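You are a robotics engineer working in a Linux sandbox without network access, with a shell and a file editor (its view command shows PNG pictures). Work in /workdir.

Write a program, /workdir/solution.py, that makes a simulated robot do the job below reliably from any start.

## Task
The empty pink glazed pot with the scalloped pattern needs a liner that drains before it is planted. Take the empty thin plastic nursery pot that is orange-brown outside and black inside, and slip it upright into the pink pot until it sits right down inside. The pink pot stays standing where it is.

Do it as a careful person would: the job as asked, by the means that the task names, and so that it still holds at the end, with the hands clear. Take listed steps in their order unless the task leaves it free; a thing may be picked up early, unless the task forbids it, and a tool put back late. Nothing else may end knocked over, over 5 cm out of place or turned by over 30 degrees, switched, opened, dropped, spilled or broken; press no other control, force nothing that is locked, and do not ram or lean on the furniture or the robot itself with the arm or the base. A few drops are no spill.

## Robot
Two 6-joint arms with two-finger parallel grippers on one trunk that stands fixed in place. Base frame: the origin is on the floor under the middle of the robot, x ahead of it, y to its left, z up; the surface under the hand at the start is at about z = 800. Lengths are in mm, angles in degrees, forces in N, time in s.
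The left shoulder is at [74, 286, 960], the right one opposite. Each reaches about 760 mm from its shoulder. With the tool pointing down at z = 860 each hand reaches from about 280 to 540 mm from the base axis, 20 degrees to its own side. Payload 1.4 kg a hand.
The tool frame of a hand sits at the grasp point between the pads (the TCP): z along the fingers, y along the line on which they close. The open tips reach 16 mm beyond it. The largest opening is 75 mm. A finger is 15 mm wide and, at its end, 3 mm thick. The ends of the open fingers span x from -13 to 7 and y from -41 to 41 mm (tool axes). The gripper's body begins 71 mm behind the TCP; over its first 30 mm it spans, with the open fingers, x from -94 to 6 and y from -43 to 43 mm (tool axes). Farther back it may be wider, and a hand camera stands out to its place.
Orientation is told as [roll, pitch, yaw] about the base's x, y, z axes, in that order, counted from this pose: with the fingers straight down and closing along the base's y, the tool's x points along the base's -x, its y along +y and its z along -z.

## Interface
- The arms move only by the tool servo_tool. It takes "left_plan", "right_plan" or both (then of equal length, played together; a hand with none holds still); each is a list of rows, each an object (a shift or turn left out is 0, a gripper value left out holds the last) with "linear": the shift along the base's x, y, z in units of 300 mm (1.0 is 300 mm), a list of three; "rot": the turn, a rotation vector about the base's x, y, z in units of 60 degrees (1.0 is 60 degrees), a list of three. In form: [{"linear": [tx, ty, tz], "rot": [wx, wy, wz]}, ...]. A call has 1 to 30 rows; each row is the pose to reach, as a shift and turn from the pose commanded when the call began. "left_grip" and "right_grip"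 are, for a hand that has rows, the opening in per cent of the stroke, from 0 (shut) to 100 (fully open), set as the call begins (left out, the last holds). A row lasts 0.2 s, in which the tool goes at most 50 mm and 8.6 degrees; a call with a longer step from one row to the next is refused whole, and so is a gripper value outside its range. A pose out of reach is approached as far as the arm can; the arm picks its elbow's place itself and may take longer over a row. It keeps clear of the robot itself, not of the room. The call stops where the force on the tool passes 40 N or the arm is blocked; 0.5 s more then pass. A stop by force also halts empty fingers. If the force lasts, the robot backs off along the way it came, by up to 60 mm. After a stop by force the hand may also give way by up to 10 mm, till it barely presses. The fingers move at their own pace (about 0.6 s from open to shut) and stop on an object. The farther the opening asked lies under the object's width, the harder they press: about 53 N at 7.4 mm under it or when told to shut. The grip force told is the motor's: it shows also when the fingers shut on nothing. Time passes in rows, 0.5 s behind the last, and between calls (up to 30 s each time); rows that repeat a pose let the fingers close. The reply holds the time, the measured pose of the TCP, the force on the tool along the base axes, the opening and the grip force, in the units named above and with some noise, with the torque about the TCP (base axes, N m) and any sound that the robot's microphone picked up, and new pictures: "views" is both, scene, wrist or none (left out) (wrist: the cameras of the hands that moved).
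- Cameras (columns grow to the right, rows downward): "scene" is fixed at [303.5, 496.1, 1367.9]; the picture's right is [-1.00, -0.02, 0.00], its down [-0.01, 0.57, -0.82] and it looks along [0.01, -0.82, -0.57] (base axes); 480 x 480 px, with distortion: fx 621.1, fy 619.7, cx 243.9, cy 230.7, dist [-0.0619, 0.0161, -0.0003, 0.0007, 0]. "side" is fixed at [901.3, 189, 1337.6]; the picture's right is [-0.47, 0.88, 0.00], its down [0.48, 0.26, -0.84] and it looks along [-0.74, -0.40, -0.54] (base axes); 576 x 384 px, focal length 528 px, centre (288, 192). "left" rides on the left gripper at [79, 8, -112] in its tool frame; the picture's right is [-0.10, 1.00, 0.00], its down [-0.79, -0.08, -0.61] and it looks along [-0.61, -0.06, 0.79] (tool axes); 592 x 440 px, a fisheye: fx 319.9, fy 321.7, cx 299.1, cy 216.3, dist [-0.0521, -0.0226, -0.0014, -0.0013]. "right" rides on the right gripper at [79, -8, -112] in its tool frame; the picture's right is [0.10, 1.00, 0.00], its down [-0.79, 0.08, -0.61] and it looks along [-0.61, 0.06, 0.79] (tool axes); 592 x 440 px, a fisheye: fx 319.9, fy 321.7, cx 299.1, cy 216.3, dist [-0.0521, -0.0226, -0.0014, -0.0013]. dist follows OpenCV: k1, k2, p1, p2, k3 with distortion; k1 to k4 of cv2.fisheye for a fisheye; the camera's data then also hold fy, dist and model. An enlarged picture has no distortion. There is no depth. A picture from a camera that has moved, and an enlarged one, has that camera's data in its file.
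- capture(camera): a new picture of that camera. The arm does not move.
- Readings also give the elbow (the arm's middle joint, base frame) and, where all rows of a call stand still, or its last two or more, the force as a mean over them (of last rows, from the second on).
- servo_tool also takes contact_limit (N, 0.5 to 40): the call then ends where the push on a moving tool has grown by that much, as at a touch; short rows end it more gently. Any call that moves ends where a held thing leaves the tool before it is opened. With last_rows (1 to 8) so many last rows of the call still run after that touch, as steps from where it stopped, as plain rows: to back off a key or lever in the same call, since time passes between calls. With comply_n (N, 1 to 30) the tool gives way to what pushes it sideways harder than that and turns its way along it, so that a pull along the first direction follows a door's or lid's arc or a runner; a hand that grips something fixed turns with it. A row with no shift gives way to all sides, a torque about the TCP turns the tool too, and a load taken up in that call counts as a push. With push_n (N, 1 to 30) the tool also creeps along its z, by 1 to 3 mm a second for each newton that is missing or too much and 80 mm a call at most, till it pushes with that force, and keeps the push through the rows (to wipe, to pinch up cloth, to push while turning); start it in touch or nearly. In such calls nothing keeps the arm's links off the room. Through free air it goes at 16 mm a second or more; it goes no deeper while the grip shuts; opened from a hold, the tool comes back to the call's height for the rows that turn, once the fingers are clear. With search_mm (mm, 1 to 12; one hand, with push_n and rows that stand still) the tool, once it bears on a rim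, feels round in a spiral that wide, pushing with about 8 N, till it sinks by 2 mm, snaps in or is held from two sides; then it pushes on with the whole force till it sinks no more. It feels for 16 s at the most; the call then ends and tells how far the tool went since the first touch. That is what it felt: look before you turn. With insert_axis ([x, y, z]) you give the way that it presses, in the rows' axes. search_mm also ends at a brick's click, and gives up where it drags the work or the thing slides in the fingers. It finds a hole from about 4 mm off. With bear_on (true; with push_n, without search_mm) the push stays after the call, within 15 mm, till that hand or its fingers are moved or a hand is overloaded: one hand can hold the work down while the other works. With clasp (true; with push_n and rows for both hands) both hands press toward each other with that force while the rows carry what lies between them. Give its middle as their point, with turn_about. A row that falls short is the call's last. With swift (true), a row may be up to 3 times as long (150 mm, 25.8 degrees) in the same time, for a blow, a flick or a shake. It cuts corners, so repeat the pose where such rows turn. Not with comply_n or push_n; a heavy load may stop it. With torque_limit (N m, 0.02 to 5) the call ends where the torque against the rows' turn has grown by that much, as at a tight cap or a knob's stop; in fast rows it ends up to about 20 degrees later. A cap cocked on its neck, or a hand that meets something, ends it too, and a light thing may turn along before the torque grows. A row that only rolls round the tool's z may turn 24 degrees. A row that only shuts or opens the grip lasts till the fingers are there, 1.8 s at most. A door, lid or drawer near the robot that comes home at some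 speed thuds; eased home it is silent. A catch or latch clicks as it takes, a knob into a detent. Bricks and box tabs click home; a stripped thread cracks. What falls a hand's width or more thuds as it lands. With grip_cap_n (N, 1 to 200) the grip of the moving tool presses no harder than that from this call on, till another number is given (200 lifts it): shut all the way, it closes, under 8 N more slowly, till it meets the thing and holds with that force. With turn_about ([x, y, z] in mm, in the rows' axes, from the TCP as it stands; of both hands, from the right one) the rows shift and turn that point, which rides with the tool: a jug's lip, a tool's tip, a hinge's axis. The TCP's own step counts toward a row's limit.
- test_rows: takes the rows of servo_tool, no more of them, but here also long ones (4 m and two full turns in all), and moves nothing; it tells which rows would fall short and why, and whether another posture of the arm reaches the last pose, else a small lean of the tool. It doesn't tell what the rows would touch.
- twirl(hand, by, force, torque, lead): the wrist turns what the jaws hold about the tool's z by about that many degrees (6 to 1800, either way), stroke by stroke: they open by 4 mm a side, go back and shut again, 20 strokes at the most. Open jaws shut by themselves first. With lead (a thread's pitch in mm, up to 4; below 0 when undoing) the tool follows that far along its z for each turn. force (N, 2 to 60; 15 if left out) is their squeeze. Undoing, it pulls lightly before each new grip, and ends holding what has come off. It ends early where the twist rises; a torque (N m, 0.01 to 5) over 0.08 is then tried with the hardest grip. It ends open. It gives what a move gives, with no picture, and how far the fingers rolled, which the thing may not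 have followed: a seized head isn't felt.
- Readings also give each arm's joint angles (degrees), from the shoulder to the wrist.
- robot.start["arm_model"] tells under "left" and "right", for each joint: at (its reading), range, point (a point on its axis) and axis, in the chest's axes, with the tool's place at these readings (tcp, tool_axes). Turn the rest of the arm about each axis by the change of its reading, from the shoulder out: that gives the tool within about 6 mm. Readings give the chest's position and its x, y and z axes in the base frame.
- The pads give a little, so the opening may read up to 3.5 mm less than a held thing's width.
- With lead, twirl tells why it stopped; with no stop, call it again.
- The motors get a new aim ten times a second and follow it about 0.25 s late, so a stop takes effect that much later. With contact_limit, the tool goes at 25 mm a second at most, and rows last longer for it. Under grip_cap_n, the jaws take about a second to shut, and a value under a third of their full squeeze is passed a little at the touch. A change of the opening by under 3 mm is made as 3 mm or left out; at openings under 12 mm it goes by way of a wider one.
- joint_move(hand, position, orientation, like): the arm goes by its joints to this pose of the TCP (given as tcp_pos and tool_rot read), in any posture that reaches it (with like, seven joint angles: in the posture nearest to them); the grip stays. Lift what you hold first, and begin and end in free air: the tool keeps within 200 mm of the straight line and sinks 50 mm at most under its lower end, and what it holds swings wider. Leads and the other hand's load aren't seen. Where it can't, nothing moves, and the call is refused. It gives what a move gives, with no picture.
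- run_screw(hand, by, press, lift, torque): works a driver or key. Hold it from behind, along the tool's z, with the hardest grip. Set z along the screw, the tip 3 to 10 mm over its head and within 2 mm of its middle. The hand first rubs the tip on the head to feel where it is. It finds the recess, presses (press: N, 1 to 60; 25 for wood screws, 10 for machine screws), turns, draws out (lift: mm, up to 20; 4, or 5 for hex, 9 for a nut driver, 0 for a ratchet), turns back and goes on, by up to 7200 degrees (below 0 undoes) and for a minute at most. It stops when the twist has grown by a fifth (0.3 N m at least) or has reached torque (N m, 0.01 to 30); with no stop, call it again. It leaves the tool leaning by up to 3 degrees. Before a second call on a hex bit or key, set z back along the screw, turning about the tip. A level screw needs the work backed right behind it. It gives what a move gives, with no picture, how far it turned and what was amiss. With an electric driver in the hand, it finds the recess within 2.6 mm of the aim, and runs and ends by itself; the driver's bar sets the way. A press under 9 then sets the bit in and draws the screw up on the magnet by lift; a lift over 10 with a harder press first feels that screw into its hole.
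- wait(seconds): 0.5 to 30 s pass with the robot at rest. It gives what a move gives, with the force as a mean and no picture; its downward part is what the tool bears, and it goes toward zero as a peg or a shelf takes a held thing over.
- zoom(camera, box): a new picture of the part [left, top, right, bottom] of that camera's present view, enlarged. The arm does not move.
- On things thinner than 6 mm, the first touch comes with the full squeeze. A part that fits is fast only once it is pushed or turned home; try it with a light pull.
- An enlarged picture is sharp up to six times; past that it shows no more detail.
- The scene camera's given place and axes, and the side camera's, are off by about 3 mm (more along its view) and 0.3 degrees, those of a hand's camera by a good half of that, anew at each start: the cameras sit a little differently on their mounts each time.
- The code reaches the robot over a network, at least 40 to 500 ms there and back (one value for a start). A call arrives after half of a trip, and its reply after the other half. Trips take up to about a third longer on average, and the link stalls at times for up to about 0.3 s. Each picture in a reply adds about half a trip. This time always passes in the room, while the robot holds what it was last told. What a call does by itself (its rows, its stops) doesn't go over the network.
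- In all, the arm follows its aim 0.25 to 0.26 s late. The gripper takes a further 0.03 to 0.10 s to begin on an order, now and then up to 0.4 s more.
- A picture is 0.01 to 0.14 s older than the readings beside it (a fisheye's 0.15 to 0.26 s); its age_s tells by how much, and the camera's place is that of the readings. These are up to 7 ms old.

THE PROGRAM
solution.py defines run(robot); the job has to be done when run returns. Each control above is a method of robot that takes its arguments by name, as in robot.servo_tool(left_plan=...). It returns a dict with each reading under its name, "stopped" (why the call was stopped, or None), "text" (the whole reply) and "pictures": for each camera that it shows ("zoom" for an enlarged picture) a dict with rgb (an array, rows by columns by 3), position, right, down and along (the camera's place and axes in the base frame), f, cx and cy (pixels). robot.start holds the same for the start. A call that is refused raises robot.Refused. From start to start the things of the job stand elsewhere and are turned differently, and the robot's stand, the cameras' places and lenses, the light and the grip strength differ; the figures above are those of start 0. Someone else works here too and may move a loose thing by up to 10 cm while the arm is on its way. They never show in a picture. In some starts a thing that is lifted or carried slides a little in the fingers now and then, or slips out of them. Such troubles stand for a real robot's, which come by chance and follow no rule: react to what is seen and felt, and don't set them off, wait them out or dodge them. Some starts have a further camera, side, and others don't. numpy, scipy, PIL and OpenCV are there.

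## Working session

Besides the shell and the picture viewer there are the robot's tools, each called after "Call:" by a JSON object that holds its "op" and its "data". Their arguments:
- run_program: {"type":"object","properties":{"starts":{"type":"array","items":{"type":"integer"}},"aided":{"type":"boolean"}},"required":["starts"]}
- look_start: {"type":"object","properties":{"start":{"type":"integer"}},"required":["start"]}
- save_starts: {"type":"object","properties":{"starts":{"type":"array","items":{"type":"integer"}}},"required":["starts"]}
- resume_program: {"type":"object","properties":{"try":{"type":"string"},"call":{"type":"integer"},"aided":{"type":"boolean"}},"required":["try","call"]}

Start 0 reads:
time: 0.0
left_tcp_pos: [270.0, 43.3, 1000.8]
left_tool_rot: [0.4, -0.2, -0.3]
left_ft_force: [0.3, -0.8, -1.0]
left_ft_torque: [0.01, 0.01, 0.03]
left_width: 75.0
left_gripper_force: 0.2
left_joint angles: [45.5, 20.3, 0.0, 75.8, 84.0, 90.4, 45.3]
left_elbow: [138.0, 220.0, 1208.0]
right_tcp_pos: [308.3, -247.3, 1001.5]
right_tool_rot: [-0.2, -0.2, -0.1]
right_ft_force: [0.0, -0.2, 0.4]
right_ft_torque: [-0.02, -0.01, 0.01]
right_width: 75.0
right_gripper_force: 0.1
right_joint angles: [10.3, 5.4, 0.0, 94.0, 80.4, 90.2, 10.4]
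right_elbow: [104.0, -292.0, 1223.0]
chest position: [-0.0, -0.0, 960.1]
chest axes: [[1.0, -0.0002, 0.0], [0.0002, 1.0, 0.0], [0.0, 0.0, 1.0]]
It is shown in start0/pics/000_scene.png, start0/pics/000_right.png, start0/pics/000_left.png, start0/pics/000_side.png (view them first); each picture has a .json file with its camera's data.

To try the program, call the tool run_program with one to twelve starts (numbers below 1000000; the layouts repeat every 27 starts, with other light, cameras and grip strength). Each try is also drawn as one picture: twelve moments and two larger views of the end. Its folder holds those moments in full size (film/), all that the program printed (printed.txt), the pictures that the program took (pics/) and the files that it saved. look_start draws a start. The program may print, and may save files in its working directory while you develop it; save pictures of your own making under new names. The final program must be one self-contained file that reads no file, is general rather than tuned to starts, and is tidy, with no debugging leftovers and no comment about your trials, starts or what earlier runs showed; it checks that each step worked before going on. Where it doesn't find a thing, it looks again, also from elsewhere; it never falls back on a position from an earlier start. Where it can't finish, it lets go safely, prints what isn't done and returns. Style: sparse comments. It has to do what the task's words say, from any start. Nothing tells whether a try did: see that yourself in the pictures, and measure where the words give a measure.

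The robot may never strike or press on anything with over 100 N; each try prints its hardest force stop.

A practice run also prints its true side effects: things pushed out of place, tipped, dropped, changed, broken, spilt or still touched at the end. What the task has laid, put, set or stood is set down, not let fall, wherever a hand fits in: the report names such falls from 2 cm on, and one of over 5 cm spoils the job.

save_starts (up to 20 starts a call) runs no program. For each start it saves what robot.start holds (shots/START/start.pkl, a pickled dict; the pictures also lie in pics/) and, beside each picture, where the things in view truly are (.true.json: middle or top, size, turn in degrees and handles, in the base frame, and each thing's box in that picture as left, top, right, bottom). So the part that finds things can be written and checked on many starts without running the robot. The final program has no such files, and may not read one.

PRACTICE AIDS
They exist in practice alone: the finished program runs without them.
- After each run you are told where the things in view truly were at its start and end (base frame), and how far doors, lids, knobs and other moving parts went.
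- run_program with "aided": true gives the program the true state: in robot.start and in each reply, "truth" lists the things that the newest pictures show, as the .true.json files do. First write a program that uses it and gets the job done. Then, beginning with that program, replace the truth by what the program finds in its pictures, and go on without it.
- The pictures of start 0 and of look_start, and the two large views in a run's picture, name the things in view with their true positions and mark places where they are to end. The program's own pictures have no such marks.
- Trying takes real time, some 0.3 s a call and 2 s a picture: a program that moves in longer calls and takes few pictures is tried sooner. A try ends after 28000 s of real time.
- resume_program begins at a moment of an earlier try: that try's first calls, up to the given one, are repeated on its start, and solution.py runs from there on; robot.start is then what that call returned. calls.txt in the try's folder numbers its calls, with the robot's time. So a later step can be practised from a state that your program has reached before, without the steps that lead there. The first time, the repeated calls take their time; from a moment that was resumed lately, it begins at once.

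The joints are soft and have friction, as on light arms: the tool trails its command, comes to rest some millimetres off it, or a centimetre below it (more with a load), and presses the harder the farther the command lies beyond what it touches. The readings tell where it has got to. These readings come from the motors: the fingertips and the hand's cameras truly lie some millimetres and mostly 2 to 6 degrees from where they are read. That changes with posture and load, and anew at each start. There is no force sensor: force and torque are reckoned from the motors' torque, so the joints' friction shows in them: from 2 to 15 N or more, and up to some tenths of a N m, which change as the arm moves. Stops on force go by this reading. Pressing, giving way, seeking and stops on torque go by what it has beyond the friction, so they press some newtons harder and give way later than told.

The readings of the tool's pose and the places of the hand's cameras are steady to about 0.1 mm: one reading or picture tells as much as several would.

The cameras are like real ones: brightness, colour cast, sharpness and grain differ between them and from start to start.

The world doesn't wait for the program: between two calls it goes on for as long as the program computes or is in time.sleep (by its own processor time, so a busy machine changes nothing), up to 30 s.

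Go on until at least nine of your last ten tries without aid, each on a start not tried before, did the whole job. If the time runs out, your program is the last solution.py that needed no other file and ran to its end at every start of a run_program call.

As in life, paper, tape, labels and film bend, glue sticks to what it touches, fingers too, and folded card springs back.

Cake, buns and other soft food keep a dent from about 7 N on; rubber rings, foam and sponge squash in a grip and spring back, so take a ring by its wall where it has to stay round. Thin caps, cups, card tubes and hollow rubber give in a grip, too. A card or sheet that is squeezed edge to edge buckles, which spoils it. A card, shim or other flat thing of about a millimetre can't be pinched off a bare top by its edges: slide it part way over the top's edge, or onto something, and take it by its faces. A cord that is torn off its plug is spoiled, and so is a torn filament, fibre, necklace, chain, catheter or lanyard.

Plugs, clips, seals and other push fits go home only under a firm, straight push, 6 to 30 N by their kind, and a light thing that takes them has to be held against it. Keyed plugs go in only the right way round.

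```bash
cd /workdir; ls -laR . | head -50; cat start0/pics/*.json; nproc; python3 -c "import sys, cv2, numpy, scipy; print(sys.version, cv2.__version__, numpy.__version__, scipy.__version__)"
```

```text
.:
total 16
drwxr-xr-x  4 agent agent 4096 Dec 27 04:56 .
drwxr-xr-x 22 root  root  4096 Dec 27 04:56 ..
drwxr-xr-x  2 agent agent 4096 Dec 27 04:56 pics
drwxr-xr-x  3 agent agent 4096 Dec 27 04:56 start0

./pics:
total 8
drwxr-xr-x 2 agent agent 4096 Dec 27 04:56 .
drwxr-xr-x 4 agent agent 4096 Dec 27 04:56 ..

./start0:
total 12
drwxr-xr-x 3 agent agent 4096 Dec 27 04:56 .
drwxr-xr-x 4 agent agent 4096 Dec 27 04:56 ..
drwxr-xr-x 2 agent agent 4096 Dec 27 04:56 pics

./start0/pics:
total 1364
drwxr-xr-x 2 agent agent   4096 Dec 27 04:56 .
drwxr-xr-x 3 agent agent   4096 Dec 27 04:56 ..
-rw-r--r-- 1 agent agent    273 Jan  1  1970 000_left.json
-rw-r--r-- 1 agent agent 345914 Jan  1  1970 000_left.png
-rw-r--r-- 1 agent agent    277 Jan  1  1970 000_right.json
-rw-r--r-- 1 agent agent 416984 Jan  1  1970 000_right.png
-rw-r--r-- 1 agent agent    276 Jan  1  1970 000_scene.json
-rw-r--r-- 1 agent agent 292996 Jan  1  1970 000_scene.png
-rw-r--r-- 1 agent agent    196 Jan  1  1970 000_side.json
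-rw-r--r-- 1 agent agent 309912 Jan  1  1970 000_side.png
{"position": [190.8, 50.0, 1112.4], "right": [0.1018, 0.9948, 0.0063], "down": [0.783, -0.084, 0.6163], "along": [0.6137, -0.0579, -0.7874], "f": 319.9, "cx": 299.1, "cy": 216.3, "fy": 321.7, "dist": [-0.0521, -0.0226, -0.0014, -0.0013], "model": "fisheye", "age_s": 0.168}{"position": [229.4, -254.3, 1112.7], "right": [-0.0961, 0.9954, -0.0042], "down": [0.7845, 0.0784, 0.6151], "along": [0.6126, 0.0558, -0.7884], "f": 319.9, "cx": 299.1, "cy": 216.3, "fy": 321.7, "dist": [-0.0521, -0.0226, -0.0014, -0.0013], "model": "fisheye", "age_s": 0.191}{"position": [303.5, 496.1, 1367.9], "right": [-0.9999, -0.0156, 0.0], "down": [-0.0089, 0.5738, -0.8189], "along": [0.0127, -0.8188, -0.5739], "f": 621.1, "cx": 243.9, "cy": 230.7, "fy": 619.7, "dist": [-0.0619, 0.0161, -0.0003, 0.0007, 0], "model": "radial", "age_s": 0.105}{"position": [901.3, 189.0, 1337.6], "right": [-0.4739, 0.8806, 0.0], "down": [0.4754, 0.2558, -0.8418], "along": [-0.7412, -0.3989, -0.5398], "f": 527.5, "cx": 288.0, "cy": 192.0, "age_s": 0.117}2
3.13.15 (main, Aug  5 2026, 12:25:43) [GCC 15.3.0] 4.12.0 2.3.5 1.16.1
```

View /workdir/start0/pics/000_scene.png

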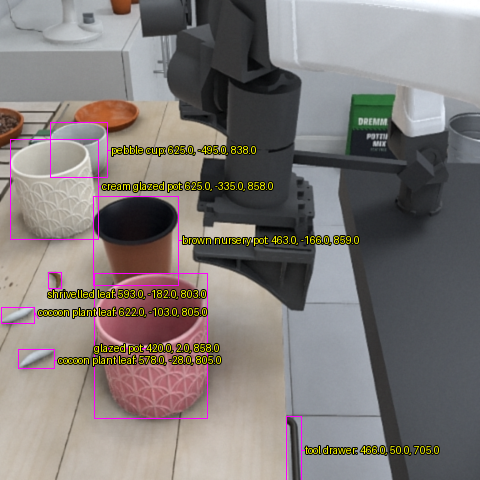

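View /workdir/start0/pics/000_right.png

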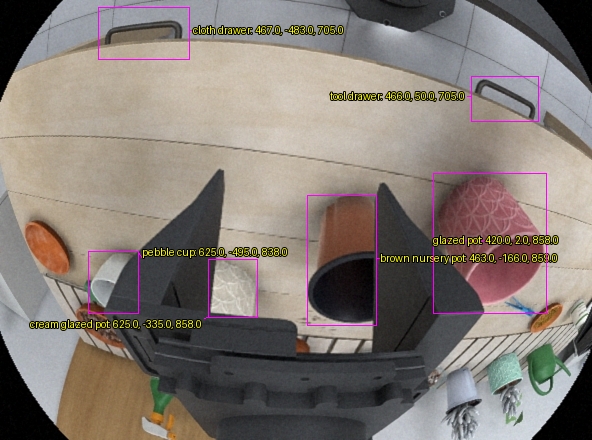

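View /workdir/start0/pics/000_left.png

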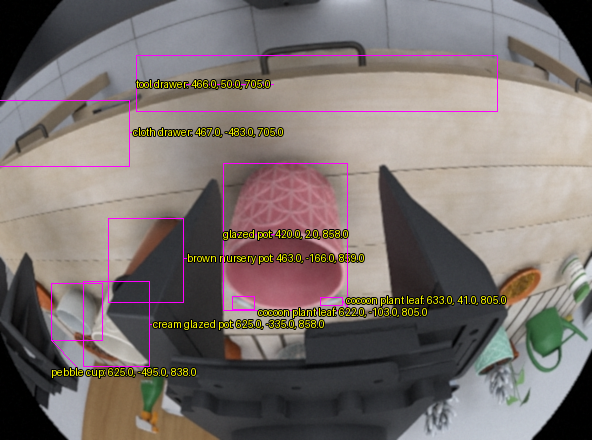

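View /workdir/start0/pics/000_side.png

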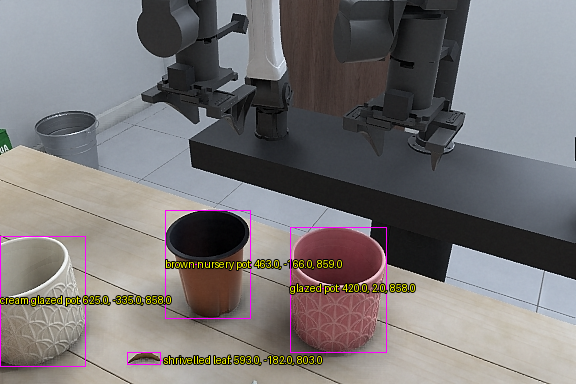

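Call:
{"op": "save_starts", "data": {"starts": [0,1,2,3,4,5,6,7,8,9,10,11,12,13,14,15,16,17,18,19]}}

```text
shots/0: start.pkl, pics/000_scene.true.json, pics/000_right.true.json, pics/000_left.true.json, pics/000_side.true.json
shots/1: start.pkl, pics/000_scene.true.json, pics/000_right.true.json, pics/000_left.true.json, pics/000_side.true.json
shots/2: start.pkl, pics/000_scene.true.json, pics/000_right.true.json, pics/000_left.true.json, pics/000_side.true.json
shots/3: start.pkl, pics/000_scene.true.json, pics/000_right.true.json, pics/000_left.true.json, pics/000_side.true.json
shots/4: start.pkl, pics/000_scene.true.json, pics/000_right.true.json, pics/000_left.true.json, pics/000_side.true.json
shots/5: start.pkl, pics/000_scene.true.json, pics/000_right.true.json, pics/000_left.true.json, pics/000_side.true.json
shots/6: start.pkl, pics/000_scene.true.json, pics/000_right.true.json, pics/000_left.true.json, pics/000_side.true.json
shots/7: start.pkl, pics/000_scene.true.json, pics/000_right.true.json, pics/000_left.true.json, pics/000_side.true.json
shots/8: start.pkl, pics/000_scene.true.json, pics/000_right.true.json, pics/000_left.true.json, pics/000_side.true.json
shots/9: start.pkl, pics/000_scene.true.json, pics/000_right.true.json, pics/000_left.true.json, pics/000_side.true.json
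shots/10: start.pkl, pics/000_scene.true.json, pics/000_right.true.json, pics/000_left.true.json, pics/000_side.true.json
shots/11: start.pkl, pics/000_scene.true.json, pics/000_right.true.json, pics/000_left.true.json, pics/000_side.true.json
shots/12: start.pkl, pics/000_scene.true.json, pics/000_right.true.json, pics/000_left.true.json, pics/000_side.true.json
shots/13: start.pkl, pics/000_scene.true.json, pics/000_right.true.json, pics/000_left.true.json, pics/000_side.true.json
shots/14: start.pkl, pics/000_scene.true.json, pics/000_right.true.json, pics/000_left.true.json, pics/000_side.true.json
shots/15: start.pkl, pics/000_scene.true.json, pics/000_right.true.json, pics/000_left.true.json, pics/000_side.true.json
shots/16: start.pkl, pics/000_scene.true.json, pics/000_right.true.json, pics/000_left.true.json, pics/000_side.true.json
shots/17: start.pkl, pics/000_scene.true.json, pics/000_right.true.json, pics/000_left.true.json, pics/000_side.true.json
shots/18: start.pkl, pics/000_scene.true.json, pics/000_right.true.json, pics/000_left.true.json, pics/000_side.true.json
shots/19: start.pkl, pics/000_scene.true.json, pics/000_right.true.json, pics/000_left.true.json, pics/000_side.true.json
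```

Call:
{"op": "save_starts", "data": {"starts": [20,21,22,23,24,25,26,27,28,29,30,31,32,33,34,35,36,37,38,39]}}

```text
shots/20: start.pkl, pics/000_scene.true.json, pics/000_right.true.json, pics/000_left.true.json, pics/000_side.true.json
shots/21: start.pkl, pics/000_scene.true.json, pics/000_right.true.json, pics/000_left.true.json, pics/000_side.true.json
shots/22: start.pkl, pics/000_scene.true.json, pics/000_right.true.json, pics/000_left.true.json, pics/000_side.true.json
shots/23: start.pkl, pics/000_scene.true.json, pics/000_right.true.json, pics/000_left.true.json, pics/000_side.true.json
shots/24: start.pkl, pics/000_scene.true.json, pics/000_right.true.json, pics/000_left.true.json, pics/000_side.true.json
shots/25: start.pkl, pics/000_scene.true.json, pics/000_right.true.json, pics/000_left.true.json, pics/000_side.true.json
shots/26: start.pkl, pics/000_scene.true.json, pics/000_right.true.json, pics/000_left.true.json, pics/000_side.true.json
shots/27: start.pkl, pics/000_scene.true.json, pics/000_right.true.json, pics/000_left.true.json, pics/000_side.true.json
shots/28: start.pkl, pics/000_scene.true.json, pics/000_right.true.json, pics/000_left.true.json, pics/000_side.true.json
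shots/29: start.pkl, pics/000_scene.true.json, pics/000_right.true.json, pics/000_left.true.json, pics/000_side.true.json
shots/30: start.pkl, pics/000_scene.true.json, pics/000_right.true.json, pics/000_left.true.json, pics/000_side.true.json
shots/31: start.pkl, pics/000_scene.true.json, pics/000_right.true.json, pics/000_left.true.json, pics/000_side.true.json
shots/32: start.pkl, pics/000_scene.true.json, pics/000_right.true.json, pics/000_left.true.json, pics/000_side.true.json
shots/33: start.pkl, pics/000_scene.true.json, pics/000_right.true.json, pics/000_left.true.json, pics/000_side.true.json
shots/34: start.pkl, pics/000_scene.true.json, pics/000_right.true.json, pics/000_left.true.json, pics/000_side.true.json
shots/35: start.pkl, pics/000_scene.true.json, pics/000_right.true.json, pics/000_left.true.json, pics/000_side.true.json
shots/36: start.pkl, pics/000_scene.true.json, pics/000_right.true.json, pics/000_left.true.json, pics/000_side.true.json
shots/37: start.pkl, pics/000_scene.true.json, pics/000_right.true.json, pics/000_left.true.json, pics/000_side.true.json
shots/38: start.pkl, pics/000_scene.true.json, pics/000_right.true.json, pics/000_left.true.json, pics/000_side.true.json
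shots/39: start.pkl, pics/000_scene.true.json, pics/000_right.true.json, pics/000_left.true.json, pics/000_side.true.json
```

```bash
cd /workdir; cat shots/0/pics/000_scene.true.json; echo; python3 -c "
import pickle,json,glob
s=pickle.load(open('shots/0/start.pkl','rb'))
for k,v in s.items():
    if k=='pictures':
        for c,p in v.items(): print(c,{a:(b if a!='rgb' else b.shape) for a,b in p.items()})
    else: print(k,repr(v))
"
```

```text
{"time_s": 0.0, "things": [{"name": "brown nursery pot", "centre": [463.0, -166.0, 859.0], "size": [110.0, 110.0, 119.0], "yaw": -34.0, "tilt": 0, "foot_top_z": [800.0, 919.0], "box": [93, 196, 178, 285]}, {"name": "glazed pot", "centre": [420.0, 2.0, 858.0], "size": [121.0, 119.0, 117.0], "yaw": 76.0, "tilt": 0, "foot_top_z": [800.0, 917.0], "box": [94, 273, 207, 418]}, {"name": "shrivelled leaf", "centre": [593.0, -182.0, 803.0], "size": [41.0, 14.0, 8.0], "yaw": -55.0, "tilt": 17, "foot_top_z": [797.0, 810.0], "box": [48, 272, 61, 288]}, {"name": "tool drawer", "centre": [466.0, 50.0, 705.0], "handles": [[256.0, 50.0, 715.0]], "moves": "slides", "axis": [-1.0, 0.0, 0.0], "now": 0.0, "shut_open": [0.0, 320.0], "box": [286, 416, 301, 485]}, {"name": "cream glazed pot", "centre": [625.0, -335.0, 858.0], "size": [121.0, 119.0, 117.0], "yaw": -90.0, "tilt": 0, "foot_top_z": [800.0, 917.0], "box": [10, 139, 98, 239]}, {"name": "cocoon plant leaf", "centre": [578.0, -28.0, 805.0], "size": [47.0, 10.0, 12.0], "yaw": 40.0, "tilt": 30, "foot_top_z": [797.0, 813.0], "box": [18, 349, 54, 368]}, {"name": "cocoon plant leaf", "centre": [622.0, -103.0, 805.0], "size": [47.0, 10.0, 12.0], "yaw": -140.0, "tilt": 30, "foot_top_z": [797.0, 813.0], "box": [1, 307, 34, 323]}, {"name": "cloth drawer", "centre": [467.0, -483.0, 705.0], "handles":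 [[256.0, -483.0, 715.0]], "moves": "slides", "axis": [-1.0, 0.0, 0.0], "now": 0.0, "shut_open": [0.0, 320.0]}, {"name": "cocoon plant leaf", "centre": [633.0, 41.0, 805.0], "size": [47.0, 10.0, 12.0], "yaw": -70.0, "tilt": 30, "foot_top_z": [797.0, 813.0]}, {"name": "pebble cup", "centre": [625.0, -495.0, 838.0], "size": [98.0, 96.0, 75.0], "yaw": -90.0, "tilt": 0, "foot_top_z": [800.0, 875.0], "box": [50, 122, 107, 177]}]}
stopped None
text 'time: 0.0\nleft_tcp_pos: [270.0, 43.3, 1000.8]\nleft_tool_rot: [0.4, -0.2, -0.3]\nleft_ft_force: [0.3, -0.8, -1.0]\nleft_ft_torque: [0.01, 0.01, 0.03]\nleft_width: 75.0\nleft_gripper_force: 0.2\nleft_joint angles: [45.5, 20.3, 0.0, 75.8, 84.0, 90.4, 45.3]\nleft_elbow: [138.0, 220.0, 1208.0]\nright_tcp_pos: [308.3, -247.3, 1001.5]\nright_tool_rot: [-0.2, -0.2, -0.1]\nright_ft_force: [0.0, -0.2, 0.4]\nright_ft_torque: [-0.02, -0.01, 0.01]\nright_width: 75.0\nright_gripper_force: 0.1\nright_joint angles: [10.3, 5.4, 0.0, 94.0, 80.4, 90.2, 10.4]\nright_elbow: [104.0, -292.0, 1223.0]\nchest position: [-0.0, -0.0, 960.1]\nchest axes: [[1.0, -0.0002, 0.0], [0.0002, 1.0, 0.0], [0.0, 0.0, 1.0]]'
time 0.0
left_tcp_pos [270.0, 43.3, 1000.8]
left_tool_rot [0.4, -0.2, -0.3]
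left_ft_force [0.3, -0.8, -1.0]
left_ft_torque [0.01, 0.01, 0.03]
left_width 75.0
left_gripper_force 0.2
left_joint angles [45.5, 20.3, 0.0, 75.8, 84.0, 90.4, 45.3]
left_elbow [138.0, 220.0, 1208.0]
right_tcp_pos [308.3, -247.3, 1001.5]
right_tool_rot [-0.2, -0.2, -0.1]
right_ft_force [0.0, -0.2, 0.4]
right_ft_torque [-0.02, -0.01, 0.01]
right_width 75.0
right_gripper_force 0.1
right_joint angles [10.3, 5.4, 0.0, 94.0, 80.4, 90.2, 10.4]
right_elbow [104.0, -292.0, 1223.0]
chest position [-0.0, -0.0, 960.1]
chest axes [[1.0, -0.0002, 0.0], [0.0002, 1.0, 0.0], [0.0, 0.0, 1.0]]
scene {'position': array([ 303.5,  496.1, 1367.9]), 'right': array([-0.9999, -0.0156,  0.    ]), 'down': array([-0.0089,  0.5738, -0.8189]), 'along': array([ 0.0127, -0.8188, -0.5739]), 'f': 621.1, 'cx': 243.9, 'cy': 230.7, 'fy': 619.7, 'dist': array([-0.0619,  0.0161, -0.0003,  0.0007,  0.    ]), 'model': 'radial', 'age_s': 0.105, 'rgb': (480, 480, 3)}
right {'position': array([ 229.4, -254.3, 1112.7]), 'right': array([-0.0961,  0.9954, -0.0042]), 'down': array([0.7845, 0.0784, 0.6151]), 'along': array([ 0.6126,  0.0558, -0.7884]), 'f': 319.9, 'cx': 299.1, 'cy': 216.3, 'fy': 321.7, 'dist': array([-0.0521, -0.0226, -0.0014, -0.0013]), 'model': 'fisheye', 'age_s': 0.191, 'rgb': (440, 592, 3)}
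left {'position': array([ 190.8,   50. , 1112.4]), 'right': array([0.1018, 0.9948, 0.0063]), 'down': array([ 0.783 , -0.084 ,  0.6163]), 'along': array([ 0.6137, -0.0579, -0.7874]), 'f': 319.9, 'cx': 299.1, 'cy': 216.3, 'fy': 321.7, 'dist': array([-0.0521, -0.0226, -0.0014, -0.0013]), 'model': 'fisheye', 'age_s': 0.168, 'rgb': (440, 592, 3)}
side {'position': array([ 901.3,  189. , 1337.6]), 'right': array([-0.4739,  0.8806,  0.    ]), 'down': array([ 0.4754,  0.2558, -0.8418]), 'along': array([-0.7412, -0.3989, -0.5398]), 'f': 527.5, 'cx': 288.0, 'cy': 192.0, 'age_s': 0.117, 'rgb': (384, 576, 3)}
arm_model {'left': {'at': [45.51, 20.3, 0.0, 75.82, 83.98, 90.43, 45.26], 'range': [[-148.0, 173.0], [-88.0, 118.0], [0.0, 0.0], [2.0, 175.0], [-88.0, 88.0], [2.0, 178.0], [-118.0, 118.0]], 'point': [[60.0, 300.0, -40.9], [74.0, 285.7, 0.0], [74.0, 285.7, 0.0], [138.2, 220.4, 247.6], [313.3, 42.0, 281.2], [341.0, 14.0, 207.1], [313.4, 42.4, 171.9]], 'axis': [[0.0, 0.0, -1.0], [0.7134, 0.7007, 0.0], [0.0, 0.0, 0.0], [0.7134, 0.7007, 0.0], [0.7134, 0.7007, 0.0], [0.7007, -0.7134, -0.0017], [-0.0041, -0.0064, 1.0]], 'slides': [False, False, False, False, False, False, False], 'tcp': [270.0, 43.4, 40.7], 'tool_axes': [[-1.0, 0.0045, -0.0041], [0.0045, 1.0, 0.0064], [0.0041, 0.0064, -1.0]]}, 'right': {'at': [10.33, 5.44, 0.0, 94.02, 80.42, 90.19, 10.42], 'range': [[-148.0, 173.0], [-88.0, 118.0], [0.0, 0.0], [2.0, 175.0], [-88.0, 88.0], [2.0, 178.0], [-118.0, 118.0]], 'point': [[60.0, -300.0, -40.9], [79.7, -296.4, 0.0], [79.7, -296.4, 0.0], [104.3, -291.9, 262.8], [351.8, -246.8, 281.7], [390.8, -239.7, 207.8], [352.0, -246.9, 172.4]], 'axis': [[0.0, 0.0, 1.0], [-0.1793, 0.9838, 0.0], [0.0, 0.0, 0.0], [-0.1793, 0.9838, 0.0], [-0.1793, 0.9838, 0.0], [-0.9838, -0.1793, -0.0021], [0.0027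, -0.0029, -1.0]], 'slides': [False, False, False, False, False, False, False], 'tcp': [308.4, -247.2, 41.3], 'tool_axes': [[-1.0, 0.0016, -0.0027], [0.0016, 1.0, -0.0029], [0.0027, -0.0029, -1.0]]}}
```

```bash
cd /workdir; cat > mont.py <<'E'
import cv2,sys,numpy as np
def mont(files,out,cols,sc=1,labels=None):
    ims=[]
    for i,f in enumerate(files):
        im=cv2.imread(f) if isinstance(f,str) else f.copy()
        if sc!=1: im=cv2.resize(im,None,fx=sc,fy=sc,interpolation=cv2.INTER_AREA if sc<1 else cv2.INTER_CUBIC)
        if labels is not None: cv2.putText(im,str(labels[i]),(5,20),0,0.7,(0,255,255),2)
        ims.append(im)
    h=max(i.shape[0] for i in ims);w=max(i.shape[1] for i in ims)
    rows=(len(ims)+cols-1)//cols
    M=np.zeros((rows*h,cols*w,3),np.uint8)
    for i,im in enumerate(ims):
        M[i//cols*h:i//cols*h+im.shape[0],i%cols*w:i%cols*w+im.shape[1]]=im
    cv2.imwrite(out,M)
E
mkdir -p v; python3 -c "
from mont import *
for c in ['scene','side','left','right']:
  for a in (0,14):
    r=range(a,a+14)
    mont([f'shots/{i}/pics/000_{c}.png' for i in r],f'v/{c}{a}.png',5 if c=='scene' else 4,0.8,list(r))
"
```

```text
(no output)
```

View /workdir/v/scene0.png

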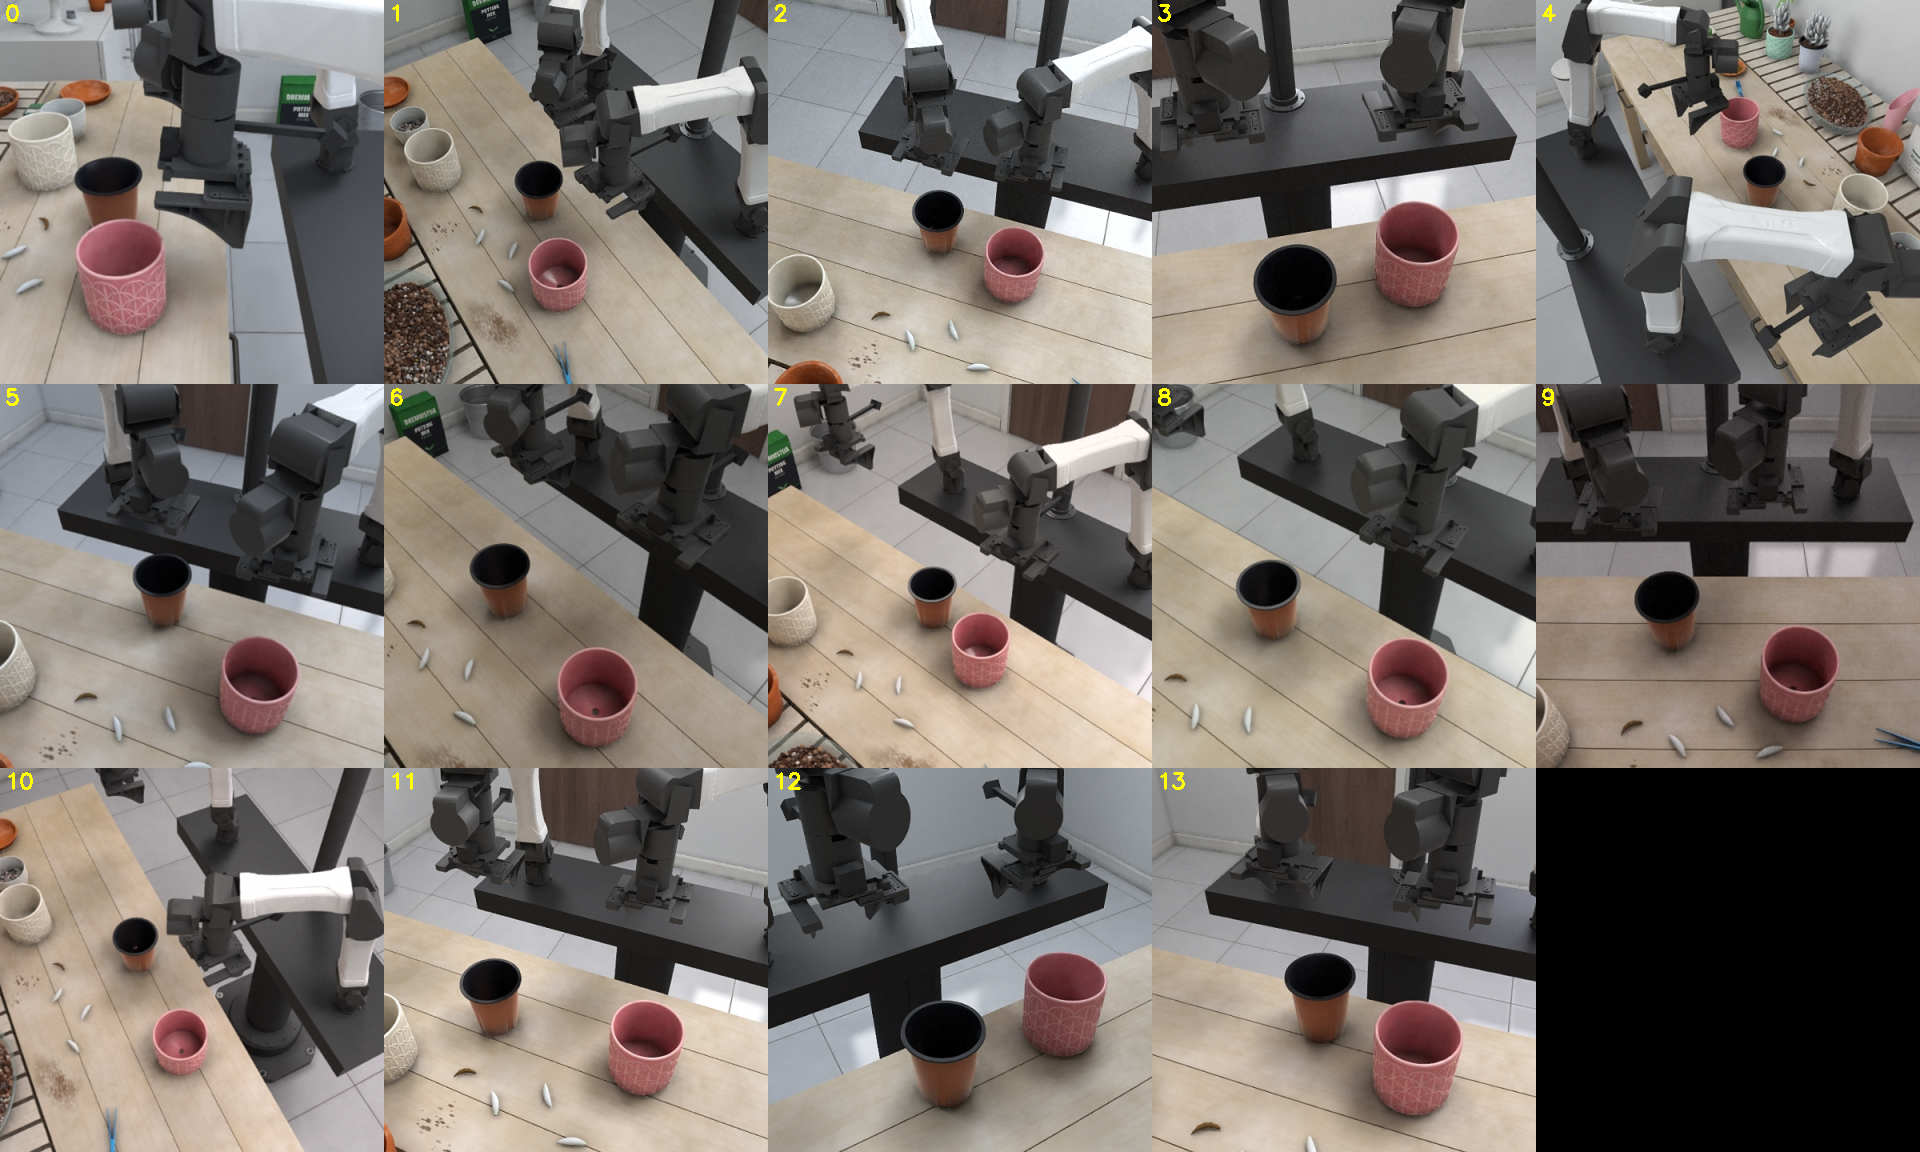

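View /workdir/v/scene14.png

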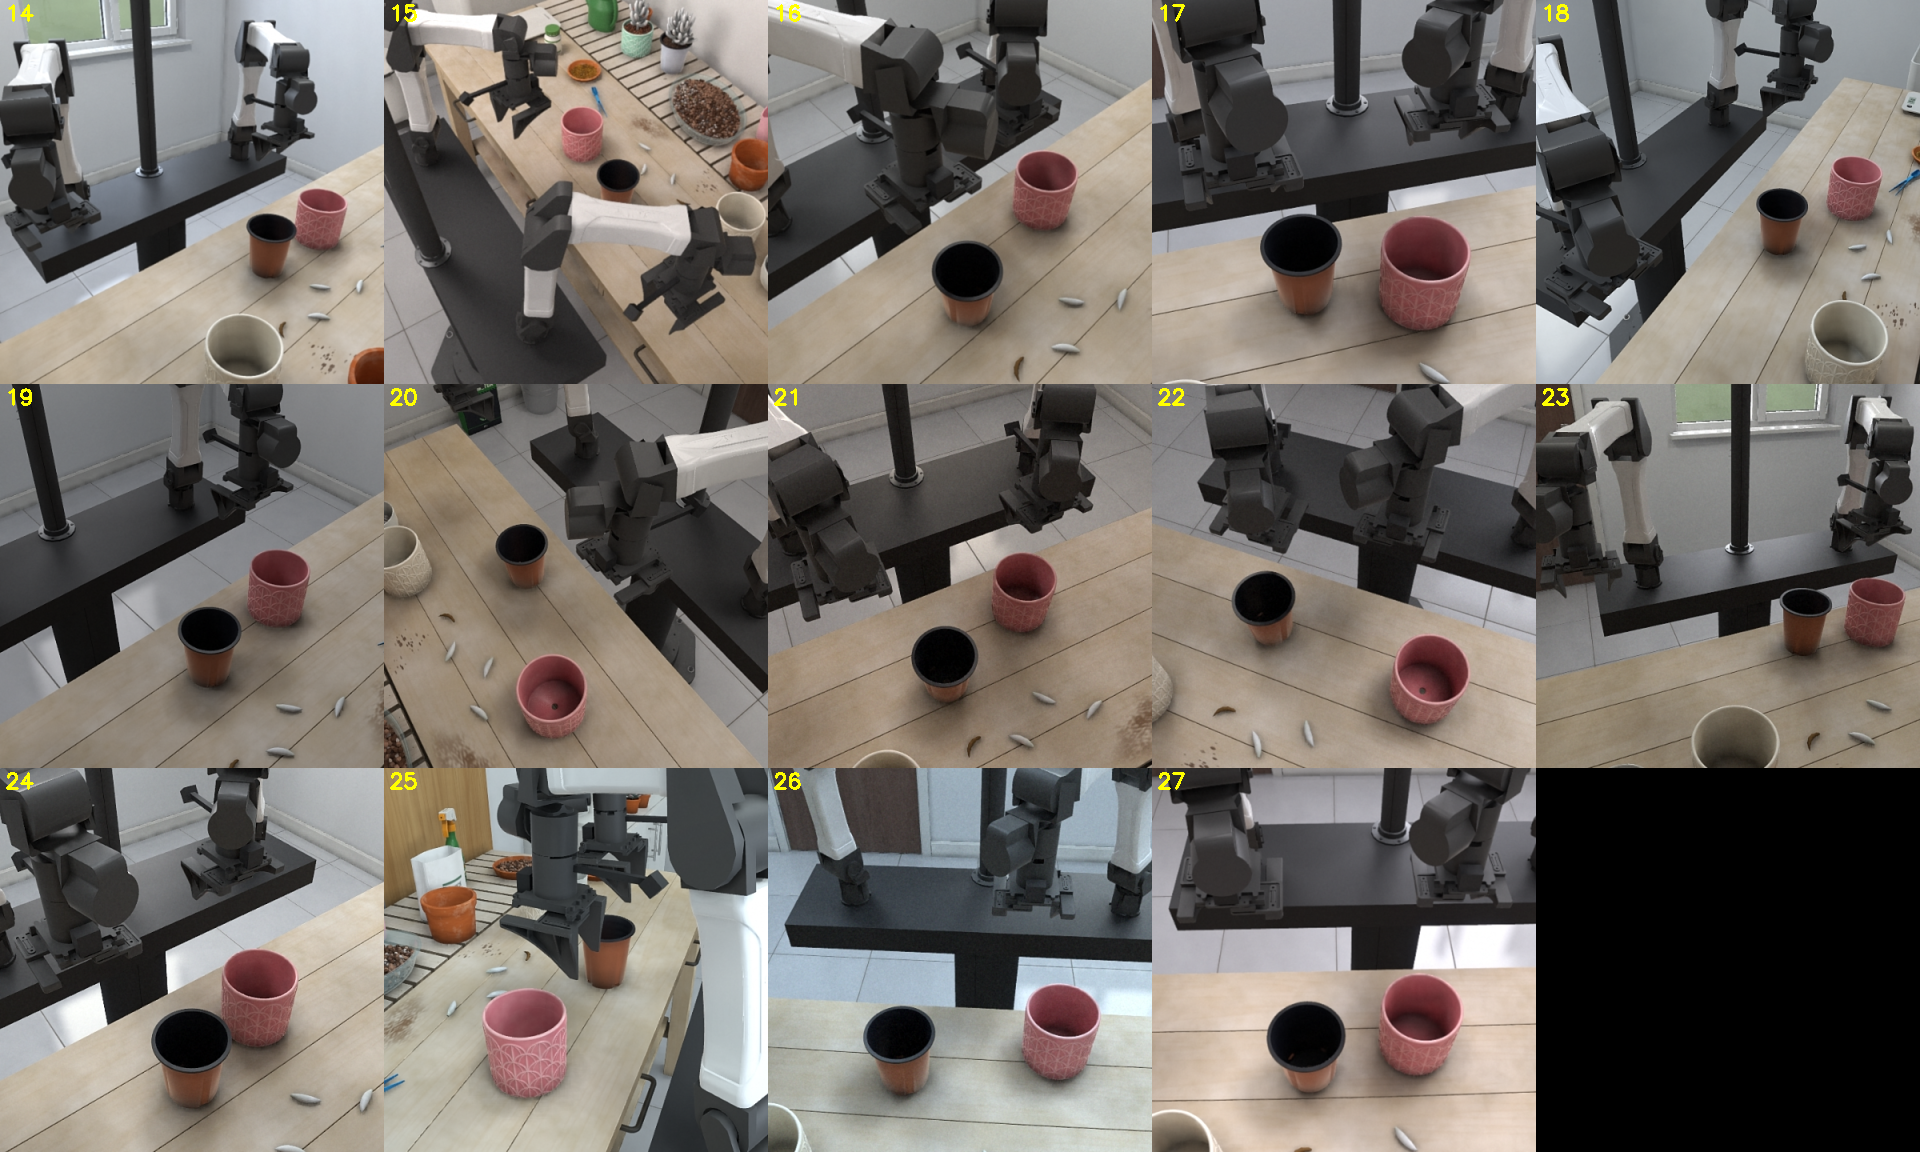

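View /workdir/v/side0.png

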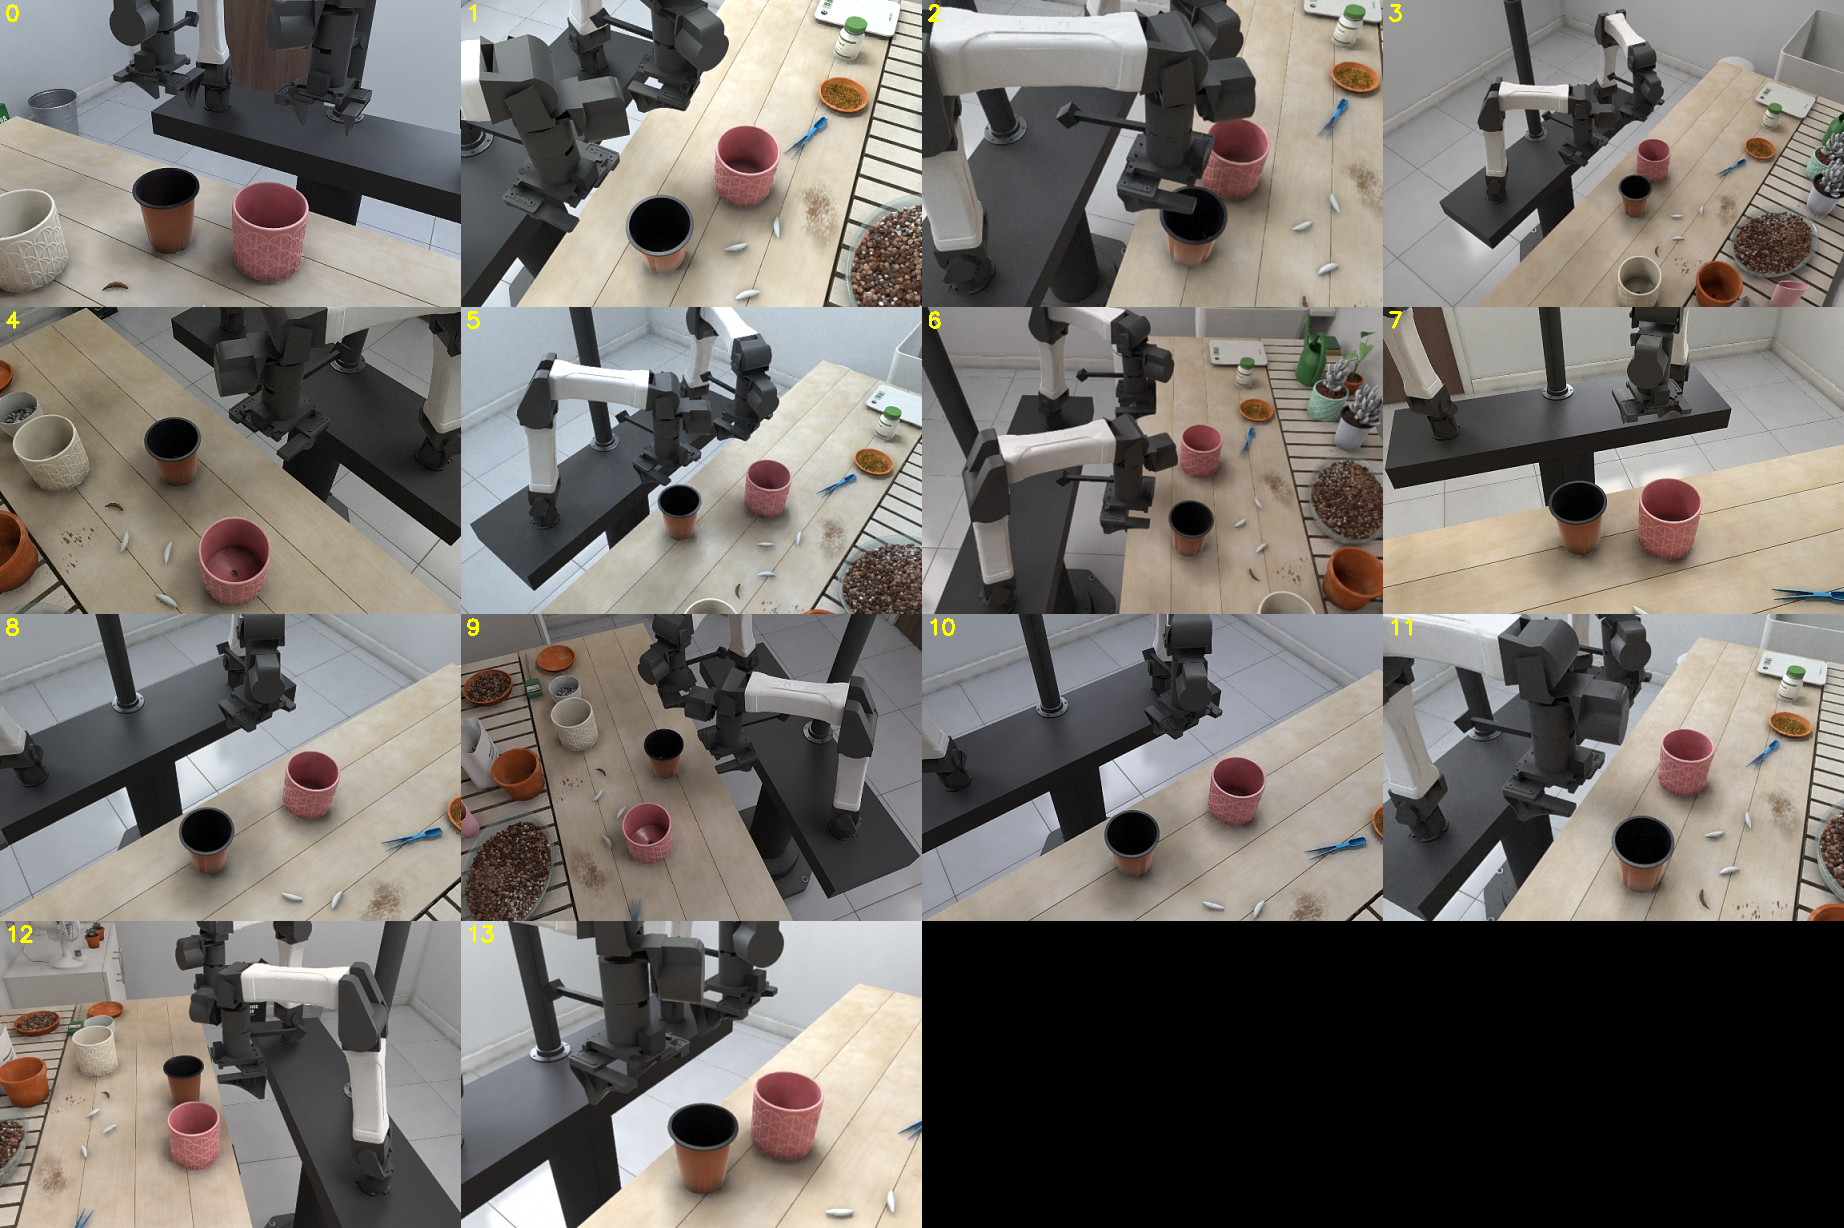

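```bash
cd /workdir; cat > truth.py <<'E'
import json,glob,pickle
def things(i):
    T={}
    for f in sorted(glob.glob(f'shots/{i}/pics/*.true.json')):
        for t in json.load(open(f))['things']:
            T[(t['name'],tuple(t.get('centre',())))]=t
    return list(T.values())
def start(i): return pickle.load(open(f'shots/{i}/start.pkl','rb'))
E
python3 -c "
from truth import *
for i in range(40):
    s=start(i)
    print(i,[c for c in ('scene','side') if c in s],s['left_tcp_pos'],s['right_tcp_pos'],s['chest position'],s['scene']['position'])
    if i<27: print('     ',[(t['name'],[int(x) for x in t['centre']],[int(x) for x in t.get('size',[])]) for t in things(i) if 'leaf' not in t['name'] and 'drawer' not in t['name']])
"
```

```text
Traceback (most recent call last):
  File "<string>", line 5, in <module>
    print(i,[c for c in ('scene','side') if c in s],s['left_tcp_pos'],s['right_tcp_pos'],s['chest position'],s['scene']['position'])
                                                                                                             ~^^^^^^^^^
KeyError: 'scene'
```

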